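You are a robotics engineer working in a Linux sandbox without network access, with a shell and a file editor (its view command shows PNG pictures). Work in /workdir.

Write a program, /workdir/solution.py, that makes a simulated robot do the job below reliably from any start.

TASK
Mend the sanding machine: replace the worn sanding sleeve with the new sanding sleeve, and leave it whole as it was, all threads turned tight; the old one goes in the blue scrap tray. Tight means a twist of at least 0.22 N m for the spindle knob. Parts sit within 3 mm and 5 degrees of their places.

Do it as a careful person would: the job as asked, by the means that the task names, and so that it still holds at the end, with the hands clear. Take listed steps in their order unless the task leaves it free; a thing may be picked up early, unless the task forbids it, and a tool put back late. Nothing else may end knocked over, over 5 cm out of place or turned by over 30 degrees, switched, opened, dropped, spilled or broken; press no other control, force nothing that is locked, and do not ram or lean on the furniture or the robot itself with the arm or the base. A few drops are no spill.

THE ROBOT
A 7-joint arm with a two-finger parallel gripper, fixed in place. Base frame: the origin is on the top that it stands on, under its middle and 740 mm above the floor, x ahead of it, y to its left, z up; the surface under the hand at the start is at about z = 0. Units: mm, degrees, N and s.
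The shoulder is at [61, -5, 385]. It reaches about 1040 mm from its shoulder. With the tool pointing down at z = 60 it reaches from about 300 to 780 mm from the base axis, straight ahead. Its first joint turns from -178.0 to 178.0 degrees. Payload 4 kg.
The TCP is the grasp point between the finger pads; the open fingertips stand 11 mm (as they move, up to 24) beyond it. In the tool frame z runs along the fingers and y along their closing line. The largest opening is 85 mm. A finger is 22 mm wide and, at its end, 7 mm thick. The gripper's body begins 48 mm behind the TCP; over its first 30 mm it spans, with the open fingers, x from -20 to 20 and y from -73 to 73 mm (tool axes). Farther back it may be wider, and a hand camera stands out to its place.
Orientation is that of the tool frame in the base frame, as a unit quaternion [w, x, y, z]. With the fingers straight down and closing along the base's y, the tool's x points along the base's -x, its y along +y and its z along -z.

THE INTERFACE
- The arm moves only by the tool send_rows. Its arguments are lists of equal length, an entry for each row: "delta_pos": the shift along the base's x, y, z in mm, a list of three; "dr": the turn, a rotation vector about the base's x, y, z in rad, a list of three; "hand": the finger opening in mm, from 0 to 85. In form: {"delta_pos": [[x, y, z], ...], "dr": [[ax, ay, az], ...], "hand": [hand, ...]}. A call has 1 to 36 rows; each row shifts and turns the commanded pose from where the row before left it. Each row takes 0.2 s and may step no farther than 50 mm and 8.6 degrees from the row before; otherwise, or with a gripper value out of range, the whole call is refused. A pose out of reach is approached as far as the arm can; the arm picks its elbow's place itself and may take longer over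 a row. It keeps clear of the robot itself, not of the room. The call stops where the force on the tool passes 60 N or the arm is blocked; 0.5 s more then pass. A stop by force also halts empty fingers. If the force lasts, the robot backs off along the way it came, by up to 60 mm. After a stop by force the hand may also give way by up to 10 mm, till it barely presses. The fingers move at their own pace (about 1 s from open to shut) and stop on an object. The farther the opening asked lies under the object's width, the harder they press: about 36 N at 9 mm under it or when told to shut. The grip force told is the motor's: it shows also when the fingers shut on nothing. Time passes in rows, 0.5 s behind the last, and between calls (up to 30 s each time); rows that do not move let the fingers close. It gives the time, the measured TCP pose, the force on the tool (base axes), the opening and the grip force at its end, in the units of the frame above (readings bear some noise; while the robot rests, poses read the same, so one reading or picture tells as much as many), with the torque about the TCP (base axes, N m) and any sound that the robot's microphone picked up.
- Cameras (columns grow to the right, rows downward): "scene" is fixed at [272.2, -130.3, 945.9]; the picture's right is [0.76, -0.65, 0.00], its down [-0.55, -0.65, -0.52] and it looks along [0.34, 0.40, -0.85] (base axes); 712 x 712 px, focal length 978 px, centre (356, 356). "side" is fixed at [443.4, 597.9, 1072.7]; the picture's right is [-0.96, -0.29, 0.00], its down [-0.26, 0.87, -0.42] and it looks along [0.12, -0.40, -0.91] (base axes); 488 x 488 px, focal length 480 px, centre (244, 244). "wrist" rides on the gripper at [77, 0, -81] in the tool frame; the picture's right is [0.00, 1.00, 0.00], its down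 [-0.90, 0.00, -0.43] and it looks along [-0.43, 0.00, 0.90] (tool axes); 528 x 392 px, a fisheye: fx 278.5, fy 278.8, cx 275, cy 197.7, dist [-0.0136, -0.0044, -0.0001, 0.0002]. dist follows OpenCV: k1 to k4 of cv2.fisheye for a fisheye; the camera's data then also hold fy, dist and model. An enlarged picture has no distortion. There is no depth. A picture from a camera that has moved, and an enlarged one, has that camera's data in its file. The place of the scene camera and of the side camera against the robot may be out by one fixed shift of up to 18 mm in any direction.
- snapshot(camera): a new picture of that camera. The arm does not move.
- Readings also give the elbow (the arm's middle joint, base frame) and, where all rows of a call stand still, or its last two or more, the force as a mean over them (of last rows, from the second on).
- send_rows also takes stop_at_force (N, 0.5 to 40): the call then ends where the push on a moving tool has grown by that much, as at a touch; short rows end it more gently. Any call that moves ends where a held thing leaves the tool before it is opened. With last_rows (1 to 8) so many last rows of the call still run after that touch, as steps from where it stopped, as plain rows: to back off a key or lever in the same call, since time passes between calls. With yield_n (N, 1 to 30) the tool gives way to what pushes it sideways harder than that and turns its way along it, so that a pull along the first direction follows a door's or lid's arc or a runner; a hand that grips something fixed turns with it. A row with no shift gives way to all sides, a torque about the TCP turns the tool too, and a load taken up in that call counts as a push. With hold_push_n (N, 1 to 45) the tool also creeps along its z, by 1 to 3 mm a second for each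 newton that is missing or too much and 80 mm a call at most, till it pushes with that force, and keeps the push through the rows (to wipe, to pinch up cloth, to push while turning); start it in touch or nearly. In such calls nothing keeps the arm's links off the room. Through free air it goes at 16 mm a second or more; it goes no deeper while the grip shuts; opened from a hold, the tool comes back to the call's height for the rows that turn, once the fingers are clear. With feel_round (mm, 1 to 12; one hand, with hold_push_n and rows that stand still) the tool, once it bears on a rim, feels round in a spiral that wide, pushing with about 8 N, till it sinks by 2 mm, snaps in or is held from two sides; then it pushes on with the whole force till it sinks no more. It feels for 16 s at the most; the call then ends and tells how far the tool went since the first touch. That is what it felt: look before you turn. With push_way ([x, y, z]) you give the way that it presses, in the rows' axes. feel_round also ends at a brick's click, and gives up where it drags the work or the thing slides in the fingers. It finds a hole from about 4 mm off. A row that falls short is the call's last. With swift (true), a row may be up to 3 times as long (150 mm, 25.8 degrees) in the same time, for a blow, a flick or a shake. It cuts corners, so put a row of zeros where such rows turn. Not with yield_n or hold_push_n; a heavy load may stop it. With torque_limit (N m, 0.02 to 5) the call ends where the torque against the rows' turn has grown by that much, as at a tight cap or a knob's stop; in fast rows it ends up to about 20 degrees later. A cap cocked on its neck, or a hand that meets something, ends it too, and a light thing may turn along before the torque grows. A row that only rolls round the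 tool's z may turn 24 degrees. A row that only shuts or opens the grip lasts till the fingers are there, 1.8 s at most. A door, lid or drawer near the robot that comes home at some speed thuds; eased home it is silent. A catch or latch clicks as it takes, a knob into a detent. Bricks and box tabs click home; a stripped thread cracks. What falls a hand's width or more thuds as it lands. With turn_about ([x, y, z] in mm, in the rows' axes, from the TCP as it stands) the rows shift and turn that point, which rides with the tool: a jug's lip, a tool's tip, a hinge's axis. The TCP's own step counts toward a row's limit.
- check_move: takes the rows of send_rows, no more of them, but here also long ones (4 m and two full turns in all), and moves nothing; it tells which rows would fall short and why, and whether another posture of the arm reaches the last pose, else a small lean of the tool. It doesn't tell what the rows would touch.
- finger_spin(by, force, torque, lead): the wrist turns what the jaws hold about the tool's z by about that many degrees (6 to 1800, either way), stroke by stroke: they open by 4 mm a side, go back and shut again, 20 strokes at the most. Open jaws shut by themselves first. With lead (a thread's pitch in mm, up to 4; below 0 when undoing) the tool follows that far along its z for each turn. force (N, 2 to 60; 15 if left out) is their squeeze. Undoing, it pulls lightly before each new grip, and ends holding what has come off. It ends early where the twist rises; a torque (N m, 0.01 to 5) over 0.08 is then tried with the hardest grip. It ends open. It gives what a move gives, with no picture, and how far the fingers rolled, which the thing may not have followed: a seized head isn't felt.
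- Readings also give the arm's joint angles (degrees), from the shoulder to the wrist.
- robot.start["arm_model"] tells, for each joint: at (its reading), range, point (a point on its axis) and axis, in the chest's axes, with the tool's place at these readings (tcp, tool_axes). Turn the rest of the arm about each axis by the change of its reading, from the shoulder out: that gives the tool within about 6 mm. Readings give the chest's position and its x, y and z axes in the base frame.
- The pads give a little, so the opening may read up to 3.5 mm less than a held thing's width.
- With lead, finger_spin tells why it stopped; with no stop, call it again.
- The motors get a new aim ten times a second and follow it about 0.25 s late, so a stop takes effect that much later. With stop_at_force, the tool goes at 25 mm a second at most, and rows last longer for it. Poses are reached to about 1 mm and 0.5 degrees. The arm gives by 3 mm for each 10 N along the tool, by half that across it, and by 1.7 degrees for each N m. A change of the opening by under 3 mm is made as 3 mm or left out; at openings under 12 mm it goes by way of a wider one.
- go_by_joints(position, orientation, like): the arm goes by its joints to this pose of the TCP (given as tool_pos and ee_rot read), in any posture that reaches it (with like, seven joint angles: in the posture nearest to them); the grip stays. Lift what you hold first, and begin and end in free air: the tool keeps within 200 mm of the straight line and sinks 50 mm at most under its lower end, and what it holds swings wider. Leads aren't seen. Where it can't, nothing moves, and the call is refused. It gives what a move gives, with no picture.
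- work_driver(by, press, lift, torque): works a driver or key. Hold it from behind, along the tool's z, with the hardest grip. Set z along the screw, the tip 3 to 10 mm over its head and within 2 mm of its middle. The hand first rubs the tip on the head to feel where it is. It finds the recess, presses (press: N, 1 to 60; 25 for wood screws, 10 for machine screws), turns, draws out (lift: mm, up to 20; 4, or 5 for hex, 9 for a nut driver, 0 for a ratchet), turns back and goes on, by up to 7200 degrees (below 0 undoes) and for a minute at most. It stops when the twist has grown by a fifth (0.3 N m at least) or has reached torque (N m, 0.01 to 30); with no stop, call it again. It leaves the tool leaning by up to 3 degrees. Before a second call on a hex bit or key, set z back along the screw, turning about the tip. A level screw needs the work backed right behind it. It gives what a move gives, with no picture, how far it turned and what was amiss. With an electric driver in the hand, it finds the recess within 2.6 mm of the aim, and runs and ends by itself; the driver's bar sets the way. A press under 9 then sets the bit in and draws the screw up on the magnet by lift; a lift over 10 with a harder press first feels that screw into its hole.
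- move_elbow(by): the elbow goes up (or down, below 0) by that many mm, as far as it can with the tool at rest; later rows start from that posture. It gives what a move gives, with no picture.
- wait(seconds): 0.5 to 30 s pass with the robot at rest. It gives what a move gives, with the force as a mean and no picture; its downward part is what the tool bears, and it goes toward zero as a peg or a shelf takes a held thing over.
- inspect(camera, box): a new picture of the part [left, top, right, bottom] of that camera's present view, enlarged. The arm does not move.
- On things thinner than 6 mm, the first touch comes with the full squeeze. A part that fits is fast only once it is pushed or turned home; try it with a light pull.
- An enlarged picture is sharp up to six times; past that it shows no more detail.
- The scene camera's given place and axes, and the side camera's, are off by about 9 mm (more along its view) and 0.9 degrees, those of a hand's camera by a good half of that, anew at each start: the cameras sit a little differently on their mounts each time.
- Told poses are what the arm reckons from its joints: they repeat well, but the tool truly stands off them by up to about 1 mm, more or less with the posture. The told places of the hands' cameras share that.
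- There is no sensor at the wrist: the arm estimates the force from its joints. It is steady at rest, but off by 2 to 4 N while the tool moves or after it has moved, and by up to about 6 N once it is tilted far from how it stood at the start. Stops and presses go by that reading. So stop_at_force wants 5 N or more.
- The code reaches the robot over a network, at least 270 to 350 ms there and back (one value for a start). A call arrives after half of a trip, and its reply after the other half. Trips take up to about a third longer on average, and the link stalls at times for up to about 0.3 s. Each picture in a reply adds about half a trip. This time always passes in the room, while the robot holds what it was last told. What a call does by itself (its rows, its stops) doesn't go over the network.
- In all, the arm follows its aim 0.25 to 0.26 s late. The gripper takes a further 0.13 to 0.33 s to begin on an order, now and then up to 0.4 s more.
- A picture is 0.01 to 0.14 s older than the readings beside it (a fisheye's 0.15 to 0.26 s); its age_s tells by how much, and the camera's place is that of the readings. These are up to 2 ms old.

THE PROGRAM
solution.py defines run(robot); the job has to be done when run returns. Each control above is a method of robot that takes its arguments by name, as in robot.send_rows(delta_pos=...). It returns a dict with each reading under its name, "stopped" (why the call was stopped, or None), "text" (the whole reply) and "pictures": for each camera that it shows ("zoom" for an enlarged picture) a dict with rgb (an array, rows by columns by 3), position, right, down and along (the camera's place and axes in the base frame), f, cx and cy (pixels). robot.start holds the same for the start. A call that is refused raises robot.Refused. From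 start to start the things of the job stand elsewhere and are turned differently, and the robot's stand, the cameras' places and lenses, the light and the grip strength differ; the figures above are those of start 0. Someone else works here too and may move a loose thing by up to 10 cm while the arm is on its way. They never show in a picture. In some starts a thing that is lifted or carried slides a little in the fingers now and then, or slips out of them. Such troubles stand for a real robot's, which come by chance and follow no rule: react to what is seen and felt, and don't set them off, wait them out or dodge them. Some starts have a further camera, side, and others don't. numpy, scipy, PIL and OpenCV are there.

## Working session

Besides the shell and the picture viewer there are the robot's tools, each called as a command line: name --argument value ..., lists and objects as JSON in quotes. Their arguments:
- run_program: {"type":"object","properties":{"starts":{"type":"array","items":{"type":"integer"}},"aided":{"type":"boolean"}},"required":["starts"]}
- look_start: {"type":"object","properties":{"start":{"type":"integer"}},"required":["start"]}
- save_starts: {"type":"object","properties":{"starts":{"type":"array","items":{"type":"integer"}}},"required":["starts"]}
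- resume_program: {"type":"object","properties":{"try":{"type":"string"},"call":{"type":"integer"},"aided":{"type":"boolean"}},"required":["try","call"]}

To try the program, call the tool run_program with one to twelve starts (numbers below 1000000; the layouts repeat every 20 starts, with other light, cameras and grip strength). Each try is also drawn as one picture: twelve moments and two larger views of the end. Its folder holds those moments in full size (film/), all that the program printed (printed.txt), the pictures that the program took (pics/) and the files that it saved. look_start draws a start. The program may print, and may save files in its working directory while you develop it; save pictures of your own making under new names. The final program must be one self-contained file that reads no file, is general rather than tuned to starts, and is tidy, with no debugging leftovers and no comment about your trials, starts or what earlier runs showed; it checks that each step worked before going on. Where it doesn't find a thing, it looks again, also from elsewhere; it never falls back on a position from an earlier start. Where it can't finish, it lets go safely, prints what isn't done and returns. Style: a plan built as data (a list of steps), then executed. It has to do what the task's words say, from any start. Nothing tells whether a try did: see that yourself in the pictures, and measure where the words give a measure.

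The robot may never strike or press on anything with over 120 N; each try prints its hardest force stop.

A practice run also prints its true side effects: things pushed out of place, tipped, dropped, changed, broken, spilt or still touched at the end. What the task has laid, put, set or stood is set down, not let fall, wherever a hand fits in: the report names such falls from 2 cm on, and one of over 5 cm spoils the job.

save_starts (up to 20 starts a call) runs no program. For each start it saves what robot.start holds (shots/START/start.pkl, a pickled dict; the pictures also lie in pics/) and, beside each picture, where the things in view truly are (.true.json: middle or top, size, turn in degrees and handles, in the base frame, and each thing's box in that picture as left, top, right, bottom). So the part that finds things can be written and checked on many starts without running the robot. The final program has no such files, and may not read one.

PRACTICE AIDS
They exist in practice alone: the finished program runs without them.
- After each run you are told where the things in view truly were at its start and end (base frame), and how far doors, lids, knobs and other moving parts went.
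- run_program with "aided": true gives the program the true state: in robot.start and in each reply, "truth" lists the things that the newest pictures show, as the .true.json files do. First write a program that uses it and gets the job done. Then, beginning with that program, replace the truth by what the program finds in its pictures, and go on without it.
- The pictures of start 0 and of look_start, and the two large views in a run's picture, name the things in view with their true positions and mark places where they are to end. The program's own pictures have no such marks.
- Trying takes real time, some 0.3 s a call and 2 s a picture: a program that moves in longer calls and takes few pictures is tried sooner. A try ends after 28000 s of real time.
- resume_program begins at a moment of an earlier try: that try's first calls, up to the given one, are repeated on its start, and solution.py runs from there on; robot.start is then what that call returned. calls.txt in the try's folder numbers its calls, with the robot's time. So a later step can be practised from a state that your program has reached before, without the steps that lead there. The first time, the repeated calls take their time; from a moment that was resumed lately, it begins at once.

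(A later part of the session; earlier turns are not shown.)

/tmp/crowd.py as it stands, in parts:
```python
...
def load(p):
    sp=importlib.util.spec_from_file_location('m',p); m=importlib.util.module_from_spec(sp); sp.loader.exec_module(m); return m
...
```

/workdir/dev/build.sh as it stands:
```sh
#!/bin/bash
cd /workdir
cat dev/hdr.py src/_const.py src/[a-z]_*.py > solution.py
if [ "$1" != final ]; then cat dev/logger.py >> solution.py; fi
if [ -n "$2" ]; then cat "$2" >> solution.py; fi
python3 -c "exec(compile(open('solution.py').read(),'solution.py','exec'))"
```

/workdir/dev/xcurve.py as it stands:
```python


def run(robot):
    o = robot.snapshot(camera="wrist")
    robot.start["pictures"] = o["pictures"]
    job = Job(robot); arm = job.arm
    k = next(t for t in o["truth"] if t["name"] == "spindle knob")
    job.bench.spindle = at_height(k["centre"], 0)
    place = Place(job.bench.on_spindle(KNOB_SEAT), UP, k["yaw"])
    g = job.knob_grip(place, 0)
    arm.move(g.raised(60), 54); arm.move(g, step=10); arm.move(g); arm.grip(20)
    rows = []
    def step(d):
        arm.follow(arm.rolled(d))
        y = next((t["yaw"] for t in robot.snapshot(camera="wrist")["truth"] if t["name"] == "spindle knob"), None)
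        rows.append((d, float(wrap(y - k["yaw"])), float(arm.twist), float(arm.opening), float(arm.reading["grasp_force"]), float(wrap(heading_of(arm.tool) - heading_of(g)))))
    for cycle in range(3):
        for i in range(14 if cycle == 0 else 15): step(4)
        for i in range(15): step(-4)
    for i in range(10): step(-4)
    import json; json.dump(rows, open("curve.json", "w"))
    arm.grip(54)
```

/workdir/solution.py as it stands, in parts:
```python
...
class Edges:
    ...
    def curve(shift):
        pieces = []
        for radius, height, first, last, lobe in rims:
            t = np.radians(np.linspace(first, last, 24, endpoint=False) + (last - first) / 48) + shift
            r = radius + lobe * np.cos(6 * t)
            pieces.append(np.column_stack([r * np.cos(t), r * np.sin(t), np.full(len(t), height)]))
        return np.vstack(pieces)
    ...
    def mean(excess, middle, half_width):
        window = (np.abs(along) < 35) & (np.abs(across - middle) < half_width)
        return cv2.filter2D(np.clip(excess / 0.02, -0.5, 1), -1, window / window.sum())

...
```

View /workdir/runs/059_start250/film.png

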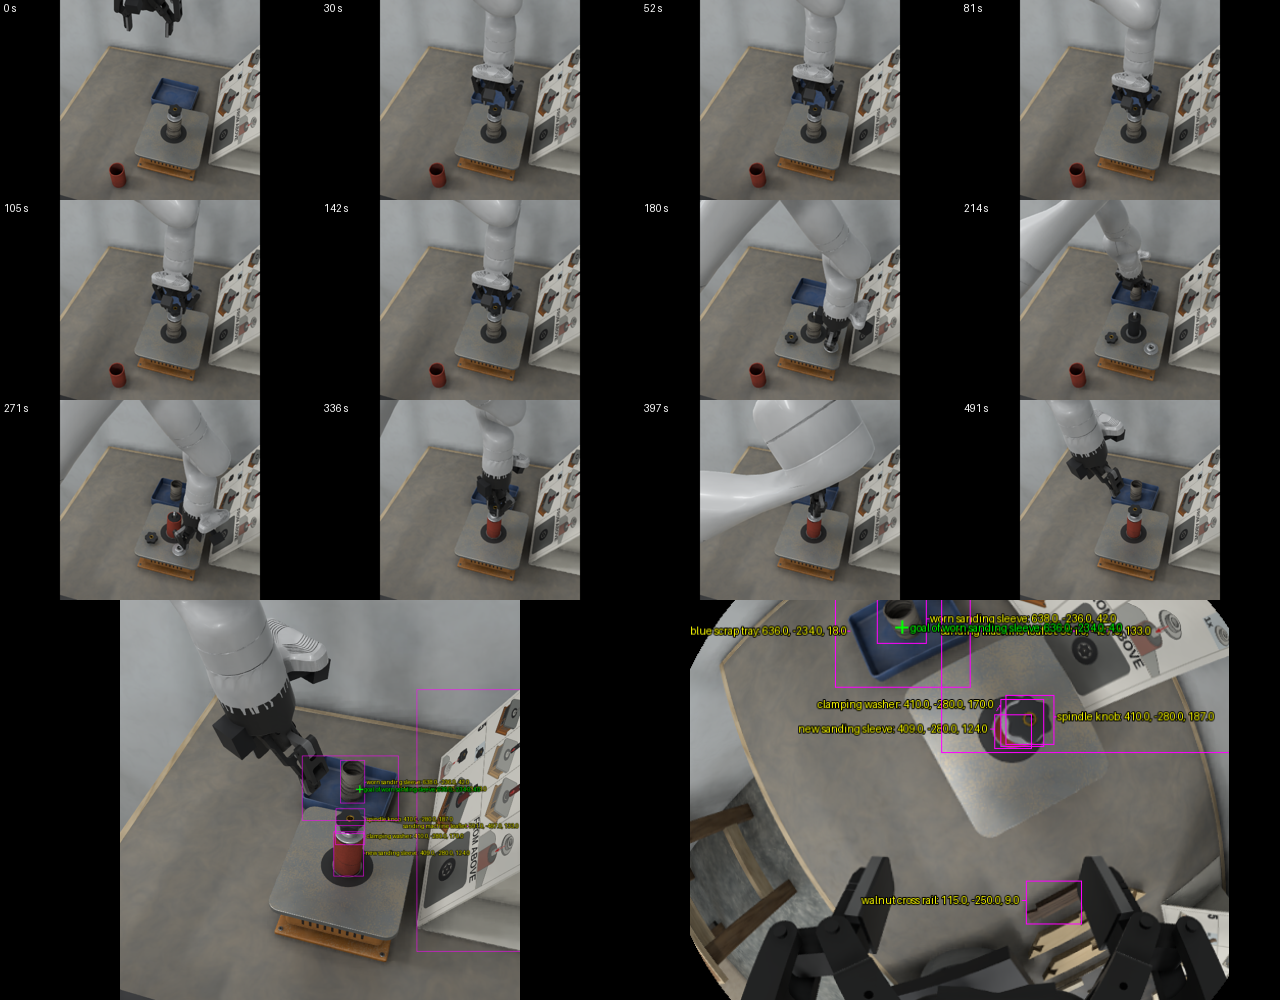

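run_program --starts '[260,261,262,263,264,265,266,267,268,269,270,271]'

```text
start 260: the program ran to its end; ended at 471 s after 194 calls; force stops 0; side effects: none; picture: runs/060_start260/film.png
truly, at the start (base frame, mm): new sanding sleeve middle [332.0, 182.0, 38.0], turned 134.0 degrees; clamping washer middle [594.0, 127.0, 170.0], turned -135.0 degrees; spindle knob middle [594.0, 127.0, 187.0], turned -135.0 degrees; worn sanding sleeve middle [594.0, 127.0, 124.0], turned -135.0 degrees; bobbin scrap top [778.0, 324.0, 4.0], turned -150.0 degrees
truly, at the end (base frame, mm): new sanding sleeve middle [594.0, 128.0, 124.0], turned 116.0 degrees; clamping washer middle [594.0, 127.0, 170.0], turned -168.0 degrees; spindle knob middle [594.0, 127.0, 187.0], turned 80.0 degrees; worn sanding sleeve middle [780.0, 324.0, 42.0], turned -125.0 degrees; bobbin scrap top [778.0, 324.0, 4.0], turned -150.0 degrees; walnut cross rail middle [364.0, -60.0, 9.0], turned -45.0 degrees; long maple rail middle [325.0, -120.0, 9.0], turned -45.0 degrees
Done.

start 261: the program ran to its end; ended at 441 s after 177 calls; force stops 0; side effects: none; picture: runs/060_start261/film.png
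truly, at the start (base frame, mm): new sanding sleeve middle [338.0, 188.0, 38.0], turned -87.0 degrees; clamping washer middle [330.0, 360.0, 170.0], turned -90.0 degrees; spindle knob middle [330.0, 360.0, 187.0], turned -90.0 degrees; worn sanding sleeve middle [330.0, 360.0, 124.0], turned -90.0 degrees; bobbin scrap top [297.0, 627.0, 4.0], turned -85.0 degrees
truly, at the end (base frame, mm): new sanding sleeve middle [330.0, 360.0, 124.0], turned -110.0 degrees; clamping washer middle [330.0, 360.0, 170.0], turned -113.0 degrees; spindle knob middle [330.0, 360.0, 187.0], turned -59.0 degrees; worn sanding sleeve middle [297.0, 628.0, 42.0], turned -73.0 degrees; bobbin scrap top [297.0, 627.0, 4.0], turned -85.0 degrees; walnut cross rail middle [300.0, 65.0, 9.0], turned 0.0 degrees; sanding machine leaflet middle [538.0, 582.0, 133.0], turned -80.0 degrees; blue scrap tray middle [297.0, 627.0, 18.0], turned -85.0 degrees
Done.

start 262: the program ran to its end; ended at 430 s after 175 calls; force stops 0; side effects: none; picture: runs/060_start262/film.png
truly, at the start (base frame, mm): new sanding sleeve middle [18.0, -318.0, 38.0], turned 153.0 degrees; clamping washer middle [92.0, -559.0, 170.0], turned 135.0 degrees; spindle knob middle [92.0, -559.0, 187.0], turned 135.0 degrees; worn sanding sleeve middle [92.0, -559.0, 124.0], turned 135.0 degrees; bobbin scrap top [279.0, -713.0, 4.0], turned 141.0 degrees
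truly, at the end (base frame, mm): new sanding sleeve middle [91.0, -559.0, 124.0], turned 162.0 degrees; clamping washer middle [92.0, -559.0, 170.0], turned 114.0 degrees; spindle knob middle [92.0, -559.0, 187.0], turned 178.0 degrees; worn sanding sleeve middle [279.0, -715.0, 42.0], turned 147.0 degrees; bobbin scrap top [279.0, -713.0, 4.0], turned 141.0 degrees; walnut cross rail middle [-95.0, -329.0, 9.0], turned -135.0 degrees; blue scrap tray middle [279.0, -713.0, 18.0], turned 141.0 degrees; long maple rail middle [-155.0, -290.0, 9.0], turned -135.0 degrees
Done.

start 263: the program ran to its end; ended at 455 s after 182 calls; force stops 0; side effects: none; picture: runs/060_start263/film.png
truly, at the start (base frame, mm): new sanding sleeve middle [342.0, 372.0, 38.0], turned -155.0 degrees; clamping washer middle [330.0, 560.0, 170.0], turned -90.0 degrees; spindle knob middle [330.0, 560.0, 187.0], turned -90.0 degrees; worn sanding sleeve middle [330.0, 560.0, 124.0], turned -90.0 degrees; bobbin scrap top [185.0, 749.0, 4.0], turned -87.0 degrees; walnut cross rail middle [300.0, 265.0, 9.0], turned 0.0 degrees
truly, at the end (base frame, mm): new sanding sleeve middle [330.0, 560.0, 124.0], turned -146.0 degrees; clamping washer middle [330.0, 560.0, 170.0], turned -88.0 degrees; spindle knob middle [330.0, 560.0, 187.0], turned -36.0 degrees; worn sanding sleeve middle [185.0, 750.0, 42.0], turned -33.0 degrees; bobbin scrap top [185.0, 750.0, 4.0], turned -87.0 degrees; walnut cross rail middle [300.0, 265.0, 9.0], turned 0.0 degrees; long maple rail middle [315.0, 195.0, 9.0], turned 0.0 degrees; sanding machine leaflet middle [545.0, 702.0, 133.0], turned -88.0 degrees; blue scrap tray middle [185.0, 750.0, 18.0], turned -87.0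 degrees
Done.

start 264: the program ran to its end; ended at 453 s after 178 calls; force stops 0; side effects: none; picture: runs/060_start264/film.png
truly, at the start (base frame, mm): new sanding sleeve middle [278.0, -377.0, 38.0], turned -96.0 degrees; clamping washer middle [233.0, -629.0, 170.0], turned 135.0 degrees; spindle knob middle [233.0, -629.0, 187.0], turned 135.0 degrees; worn sanding sleeve middle [233.0, -629.0, 124.0], turned 135.0 degrees; bobbin scrap top [430.0, -742.0, 4.0], turned 129.0 degrees
truly, at the end (base frame, mm): new sanding sleeve middle [234.0, -630.0, 124.0], turned -116.0 degrees; clamping washer middle [234.0, -630.0, 170.0], turned 136.0 degrees; spindle knob middle [233.0, -629.0, 187.0], turned 124.0 degrees; worn sanding sleeve middle [432.0, -742.0, 42.0], turned 155.0 degrees; bobbin scrap top [430.0, -742.0, 4.0], turned 129.0 degrees; walnut cross rail middle [46.0, -400.0, 9.0], turned -135.0 degrees; sanding machine leaflet middle [177.0, -880.0, 133.0], turned 133.0 degrees; long maple rail middle [-14.0, -361.0, 9.0], turned -135.0 degrees; blue scrap tray middle [430.0, -742.0, 18.0], turned 129.0 degrees
Done.

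start 265: the program ran to its end; ended at 462 s after 190 calls; force stops 0; side effects: none; picture: runs/060_start265/film.png
truly, at the start (base frame, mm): new sanding sleeve middle [389.0, 19.0, 38.0], turned 103.0 degrees; clamping washer middle [594.0, 127.0, 170.0], turned -135.0 degrees; spindle knob middle [594.0, 127.0, 187.0], turned -135.0 degrees; worn sanding sleeve middle [594.0, 127.0, 124.0], turned -135.0 degrees; bobbin scrap top [684.0, 332.0, 4.0], turned -116.0 degrees; walnut cross rail middle [364.0, -60.0, 9.0], turned -45.0 degrees
truly, at the end (base frame, mm): new sanding sleeve middle [594.0, 127.0, 124.0], turned 115.0 degrees; clamping washer middle [594.0, 127.0, 170.0], turned -169.0 degrees; spindle knob middle [594.0, 127.0, 187.0], turned -86.0 degrees; worn sanding sleeve middle [686.0, 333.0, 42.0], turned -101.0 degrees; bobbin scrap top [685.0, 332.0, 4.0], turned -116.0 degrees; walnut cross rail middle [364.0, -60.0, 9.0], turned -45.0 degrees; blue scrap tray middle [685.0, 332.0, 18.0], turned -116.0 degrees; long maple rail middle [325.0, -120.0, 9.0], turned -45.0 degrees
Done.

start 266: the program ran to its end; ended at 472 s after 192 calls; force stops 0; side effects: none; picture: runs/060_start266/film.png
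truly, at the start (base frame, mm): new sanding sleeve middle [581.0, 10.0, 38.0], turned 0.0 degrees; clamping washer middle [665.0, 198.0, 170.0], turned -135.0 degrees; spindle knob middle [665.0, 198.0, 187.0], turned -135.0 degrees; worn sanding sleeve middle [665.0, 198.0, 124.0], turned -135.0 degrees; bobbin scrap top [732.0, 447.0, 4.0], turned -147.0 degrees
truly, at the end (base frame, mm): new sanding sleeve middle [665.0, 198.0, 124.0], turned 27.0 degrees; clamping washer middle [665.0, 198.0, 170.0], turned -178.0 degrees; spindle knob middle [665.0, 198.0, 187.0], turned -139.0 degrees; worn sanding sleeve middle [732.0, 448.0, 42.0], turned -100.0 degrees; bobbin scrap top [732.0, 447.0, 4.0], turned -147.0 degrees; walnut cross rail middle [435.0, 11.0, 9.0], turned -45.0 degrees; long maple rail middle [396.0, -50.0, 9.0], turned -45.0 degrees
Done.

start 267: the program ran to its end; ended at 418 s after 178 calls; force stops 0; side effects: none; picture: runs/060_start267/film.png
truly, at the start (base frame, mm): new sanding sleeve middle [306.0, 141.0, 38.0], turned 150.0 degrees; clamping washer middle [488.0, 92.0, 170.0], turned -135.0 degrees; spindle knob middle [488.0, 92.0, 187.0], turned -135.0 degrees; worn sanding sleeve middle [488.0, 92.0, 124.0], turned -135.0 degrees; bobbin scrap top [632.0, 283.0, 4.0], turned -131.0 degrees
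truly, at the end (base frame, mm): new sanding sleeve middle [489.0, 92.0, 124.0], turned -179.0 degrees; clamping washer middle [488.0, 92.0, 170.0], turned -133.0 degrees; spindle knob middle [488.0, 92.0, 187.0], turned -97.0 degrees; worn sanding sleeve middle [634.0, 284.0, 42.0], turned -112.0 degrees; bobbin scrap top [632.0, 283.0, 4.0], turned -131.0 degrees; walnut cross rail middle [258.0, -96.0, 9.0], turned -45.0 degrees; blue scrap tray middle [632.0, 283.0, 18.0], turned -131.0 degrees; sanding machine leaflet middle [795.0, 112.0, 133.0], turned -134.0 degrees
Done.

start 268: the program ran to its end; ended at 416 s after 176 calls; force stops 0; side effects: none; picture: runs/060_start268/film.png
truly, at the start (base frame, mm): new sanding sleeve middle [103.0, -237.0, 38.0], turned -179.0 degrees; clamping washer middle [57.0, -523.0, 170.0], turned 135.0 degrees; spindle knob middle [57.0, -523.0, 187.0], turned 135.0 degrees; worn sanding sleeve middle [57.0, -523.0, 124.0], turned 135.0 degrees; bobbin scrap top [275.0, -615.0, 4.0], turned 114.0 degrees
truly, at the end (base frame, mm): new sanding sleeve middle [57.0, -524.0, 124.0], turned 169.0 degrees; clamping washer middle [57.0, -524.0, 170.0], turned -84.0 degrees; spindle knob middle [57.0, -523.0, 187.0], turned 178.0 degrees; worn sanding sleeve middle [275.0, -617.0, 42.0], turned -177.0 degrees; bobbin scrap top [275.0, -616.0, 4.0], turned 114.0 degrees; walnut cross rail middle [-131.0, -294.0, 9.0], turned -135.0 degrees; sanding machine leaflet middle [39.0, -784.0, 133.0], turned 139.0 degrees; blue scrap tray middle [275.0, -616.0, 18.0], turned 114.0 degrees
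Done.

start 269: the program ran to its end; ended at 454 s after 182 calls; force stops 0; side effects: none; picture: runs/060_start269/film.png
truly, at the start (base frame, mm): new sanding sleeve middle [495.0, 232.0, 38.0], turned 52.0 degrees; clamping washer middle [629.0, 163.0, 170.0], turned -135.0 degrees; spindle knob middle [629.0, 163.0, 187.0], turned -135.0 degrees; worn sanding sleeve middle [629.0, 163.0, 124.0], turned -135.0 degrees; bobbin scrap top [811.0, 347.0, 4.0], turned -135.0 degrees; walnut cross rail middle [400.0, -25.0, 9.0], turned -45.0 degrees; long maple rail middle [361.0, -85.0, 9.0], turned -45.0 degrees; long maple rail middle [304.0, -141.0, 9.0], turned -45.0 degrees
truly, at the end (base frame, mm): new sanding sleeve middle [629.0, 163.0, 124.0], turned -63.0 degrees; clamping washer middle [630.0, 163.0, 170.0], turned -130.0 degrees; spindle knob middle [629.0, 163.0, 187.0], turned -93.0 degrees; worn sanding sleeve middle [810.0, 347.0, 42.0], turned -126.0 degrees; bobbin scrap top [811.0, 347.0, 4.0], turned -135.0 degrees; walnut cross rail middle [400.0, -25.0, 9.0], turned -45.0 degrees; long maple rail middle [361.0, -85.0, 9.0], turned -45.0 degrees
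Done.

start 270: the program ran to its end; ended at 449 s after 190 calls; force stops 0; side effects: none; picture: runs/060_start270/film.png
truly, at the start (base frame, mm): new sanding sleeve middle [243.0, -151.0, 38.0], turned 33.0 degrees; clamping washer middle [410.0, -280.0, 170.0], turned -180.0 degrees; spindle knob middle [410.0, -280.0, 187.0], turned -180.0 degrees; worn sanding sleeve middle [410.0, -280.0, 124.0], turned 180.0 degrees; bobbin scrap top [636.0, -234.0, 4.0], turned 176.0 degrees
truly, at the end (base frame, mm): new sanding sleeve middle [410.0, -279.0, 124.0], turned 59.0 degrees; clamping washer middle [410.0, -280.0, 170.0], turned 179.0 degrees; spindle knob middle [410.0, -280.0, 187.0], turned 165.0 degrees; worn sanding sleeve middle [637.0, -235.0, 42.0], turned -166.0 degrees; bobbin scrap top [636.0, -234.0, 4.0], turned 176.0 degrees; walnut cross rail middle [115.0, -250.0, 9.0], turned -90.0 degrees; sanding machine leaflet middle [591.0, -497.0, 133.0], turned -178.0 degrees; blue scrap tray middle [636.0, -234.0, 18.0], turned 176.0 degrees
Done.

start 271: the program ran to its end; ended at 428 s after 174 calls; force stops 0; side effects: none; picture: runs/060_start271/film.png
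truly, at the start (base frame, mm): new sanding sleeve middle [381.0, -60.0, 38.0], turned 38.0 degrees; clamping washer middle [488.0, 92.0, 170.0], turned -135.0 degrees; spindle knob middle [488.0, 92.0, 187.0], turned -135.0 degrees; worn sanding sleeve middle [488.0, 92.0, 124.0], turned -135.0 degrees; bobbin scrap top [602.0, 283.0, 4.0], turned -126.0 degrees
truly, at the end (base frame, mm): new sanding sleeve middle [488.0, 91.0, 124.0], turned 39.0 degrees; clamping washer middle [488.0, 92.0, 170.0], turned -133.0 degrees; spindle knob middle [488.0, 92.0, 187.0], turned -88.0 degrees; worn sanding sleeve middle [603.0, 284.0, 42.0], turned -101.0 degrees; bobbin scrap top [602.0, 284.0, 4.0], turned -126.0 degrees; sanding machine leaflet middle [744.0, 70.0, 133.0], turned -127.0 degrees; walnut cross rail middle [258.0, -96.0, 9.0], turned -45.0 degrees; blue scrap tray middle [602.0, 284.0, 18.0], turned -126.0 degrees
Done.
```

```bash
cd /workdir && cmp solution.py /tmp/final_059.py && python3 - <<'E'
s=open('dev/xcurve.py').read()
a=s.index('    for cycle in range(3):'); b=s.index('    import json')
s=s[:a]+'''    for cycle in range(4):
        for i in range(15 if cycle == 3 else 3): step(4)
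        for i in range(15 if cycle == 3 else 3): step(-4)
    for i in range(2): step(-4)
'''+s[b:]
open('dev/xcurve2.py','w').write(s)
E
dev/build.sh final dev/xcurve2.py
```

```text
(no output)
```

resume_program --try "059_start254" --call 185 --aided true

```text
start 254: the program ran to its end; ended at 541 s after 106 calls; force stops 0; side effects: none; picture: runs/061_start254/film.png
truly, at the start (base frame, mm): new sanding sleeve middle [281.0, 228.0, 38.0], turned -36.0 degrees; clamping washer middle [523.0, 127.0, 170.0], turned -135.0 degrees; spindle knob middle [523.0, 127.0, 187.0], turned -135.0 degrees; worn sanding sleeve middle [523.0, 127.0, 124.0], turned -135.0 degrees; bobbin scrap top [672.0, 308.0, 4.0], turned -134.0 degrees
truly, at the end (base frame, mm): new sanding sleeve middle [523.0, 127.0, 124.0], turned -64.0 degrees; clamping washer middle [524.0, 127.0, 170.0], turned -167.0 degrees; spindle knob middle [523.0, 127.0, 187.0], turned -87.0 degrees; worn sanding sleeve middle [674.0, 309.0, 42.0], turned -114.0 degrees; bobbin scrap top [674.0, 309.0, 4.0], turned -134.0 degrees; sanding machine leaflet middle [799.0, 116.0, 133.0], turned -133.0 degrees; blue scrap tray middle [674.0, 309.0, 18.0], turned -134.0 degrees; walnut cross rail middle [293.0, -60.0, 9.0], turned -45.0 degrees; long maple rail middle [255.0, -120.0, 9.0], turned -45.0 degrees
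```

resume_program --try "060_start263" --call 182 --aided true

```text
start 263: the program ran to its end; ended at 548 s after 106 calls; force stops 0; side effects: none; picture: runs/062_start263/film.png
truly, at the start (base frame, mm): new sanding sleeve middle [342.0, 372.0, 38.0], turned -155.0 degrees; clamping washer middle [330.0, 560.0, 170.0], turned -90.0 degrees; spindle knob middle [330.0, 560.0, 187.0], turned -90.0 degrees; worn sanding sleeve middle [330.0, 560.0, 124.0], turned -90.0 degrees; bobbin scrap top [185.0, 749.0, 4.0], turned -87.0 degrees; walnut cross rail middle [300.0, 265.0, 9.0], turned 0.0 degrees
truly, at the end (base frame, mm): new sanding sleeve middle [330.0, 560.0, 124.0], turned -146.0 degrees; clamping washer middle [330.0, 560.0, 170.0], turned -88.0 degrees; spindle knob middle [330.0, 560.0, 187.0], turned -42.0 degrees; worn sanding sleeve middle [185.0, 750.0, 42.0], turned -33.0 degrees; bobbin scrap top [185.0, 750.0, 4.0], turned -87.0 degrees; sanding machine leaflet middle [545.0, 702.0, 133.0], turned -88.0 degrees; blue scrap tray middle [185.0, 750.0, 18.0], turned -87.0 degrees; walnut cross rail middle [300.0, 265.0, 9.0], turned 0.0 degrees; long maple rail middle [315.0, 195.0, 9.0], turned 0.0 degrees
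```

resume_program --try "060_start271" --call 174 --aided true

```text
start 271: the program ran to its end; ended at 520 s after 106 calls; force stops 0; side effects: none; picture: runs/063_start271/film.png
truly, at the start (base frame, mm): new sanding sleeve middle [381.0, -60.0, 38.0], turned 38.0 degrees; clamping washer middle [488.0, 92.0, 170.0], turned -135.0 degrees; spindle knob middle [488.0, 92.0, 187.0], turned -135.0 degrees; worn sanding sleeve middle [488.0, 92.0, 124.0], turned -135.0 degrees; bobbin scrap top [602.0, 283.0, 4.0], turned -126.0 degrees
truly, at the end (base frame, mm): new sanding sleeve middle [488.0, 91.0, 124.0], turned 39.0 degrees; clamping washer middle [488.0, 92.0, 170.0], turned -133.0 degrees; spindle knob middle [488.0, 92.0, 187.0], turned -94.0 degrees; worn sanding sleeve middle [603.0, 284.0, 42.0], turned -101.0 degrees; bobbin scrap top [602.0, 284.0, 4.0], turned -126.0 degrees; sanding machine leaflet middle [744.0, 70.0, 133.0], turned -127.0 degrees; blue scrap tray middle [602.0, 284.0, 18.0], turned -126.0 degrees; walnut cross rail middle [258.0, -96.0, 9.0], turned -45.0 degrees; long maple rail middle [219.0, -156.0, 9.0], turned -45.0 degrees
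```

resume_program --try "060_start266" --call 192 --aided true

```text
start 266: the program ran to its end; ended at 559 s after 106 calls; force stops 0; side effects: none; picture: runs/064_start266/film.png
truly, at the start (base frame, mm): new sanding sleeve middle [581.0, 10.0, 38.0], turned 0.0 degrees; clamping washer middle [665.0, 198.0, 170.0], turned -135.0 degrees; spindle knob middle [665.0, 198.0, 187.0], turned -135.0 degrees; worn sanding sleeve middle [665.0, 198.0, 124.0], turned -135.0 degrees; bobbin scrap top [732.0, 447.0, 4.0], turned -147.0 degrees
truly, at the end (base frame, mm): new sanding sleeve middle [665.0, 198.0, 124.0], turned 27.0 degrees; clamping washer middle [665.0, 198.0, 170.0], turned -178.0 degrees; spindle knob middle [665.0, 198.0, 187.0], turned -145.0 degrees; worn sanding sleeve middle [732.0, 448.0, 42.0], turned -100.0 degrees; bobbin scrap top [732.0, 447.0, 4.0], turned -147.0 degrees; sanding machine leaflet middle [960.0, 213.0, 133.0], turned -123.0 degrees; blue scrap tray middle [732.0, 447.0, 18.0], turned -147.0 degrees; walnut cross rail middle [435.0, 11.0, 9.0], turned -45.0 degrees; long maple rail middle [396.0, -50.0, 9.0], turned -45.0 degrees
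```

```bash
cd /workdir && dev/build.sh final && cmp solution.py /tmp/final_059.py && echo restored && python3 - <<'E'
import json,glob,numpy as np
for d in sorted(glob.glob('runs/06[1-4]_*')):
    r=np.array(json.load(open(d+'/curve.json'))); b=r[r[:,1]>46,2].mean()
    t=r[(r[:,0]<0)&(np.abs(r[:,1])<=10)]; p=np.polyfit(t[:,1],t[:,2]-b,1)
    print(d,'bias',round(b,2),'twist where the program left it',round(p[1],2),'n',len(t),'mean near 0',(r[(r[:,0]<0)&(np.abs(r[:,1])<=3),2]-b).mean().round(2))
E
cat runs/059_*/printed.txt runs/060_*/printed.txt | sort | uniq -c; grep -c go_by_joints runs/059_*/calls.txt runs/060_*/calls.txt | cut -d: -f2 | tr '\n' ' '
```

```text
restored
runs/061_start254 bias -0.01 twist where the program left it 0.48 n 14 mean near 0 0.47
runs/062_start263 bias -0.14 twist where the program left it 0.4 n 14 mean near 0 0.36
runs/063_start271 bias 0.04 twist where the program left it 0.38 n 14 mean near 0 0.34
runs/064_start266 bias 0.1 twist where the program left it 0.53 n 14 mean near 0 0.43
     24 Done.
1 1 1 1 1 1 1 1 1 1 1 1 1 1 1 1 1 1 1 1 1 1 1 1 
```

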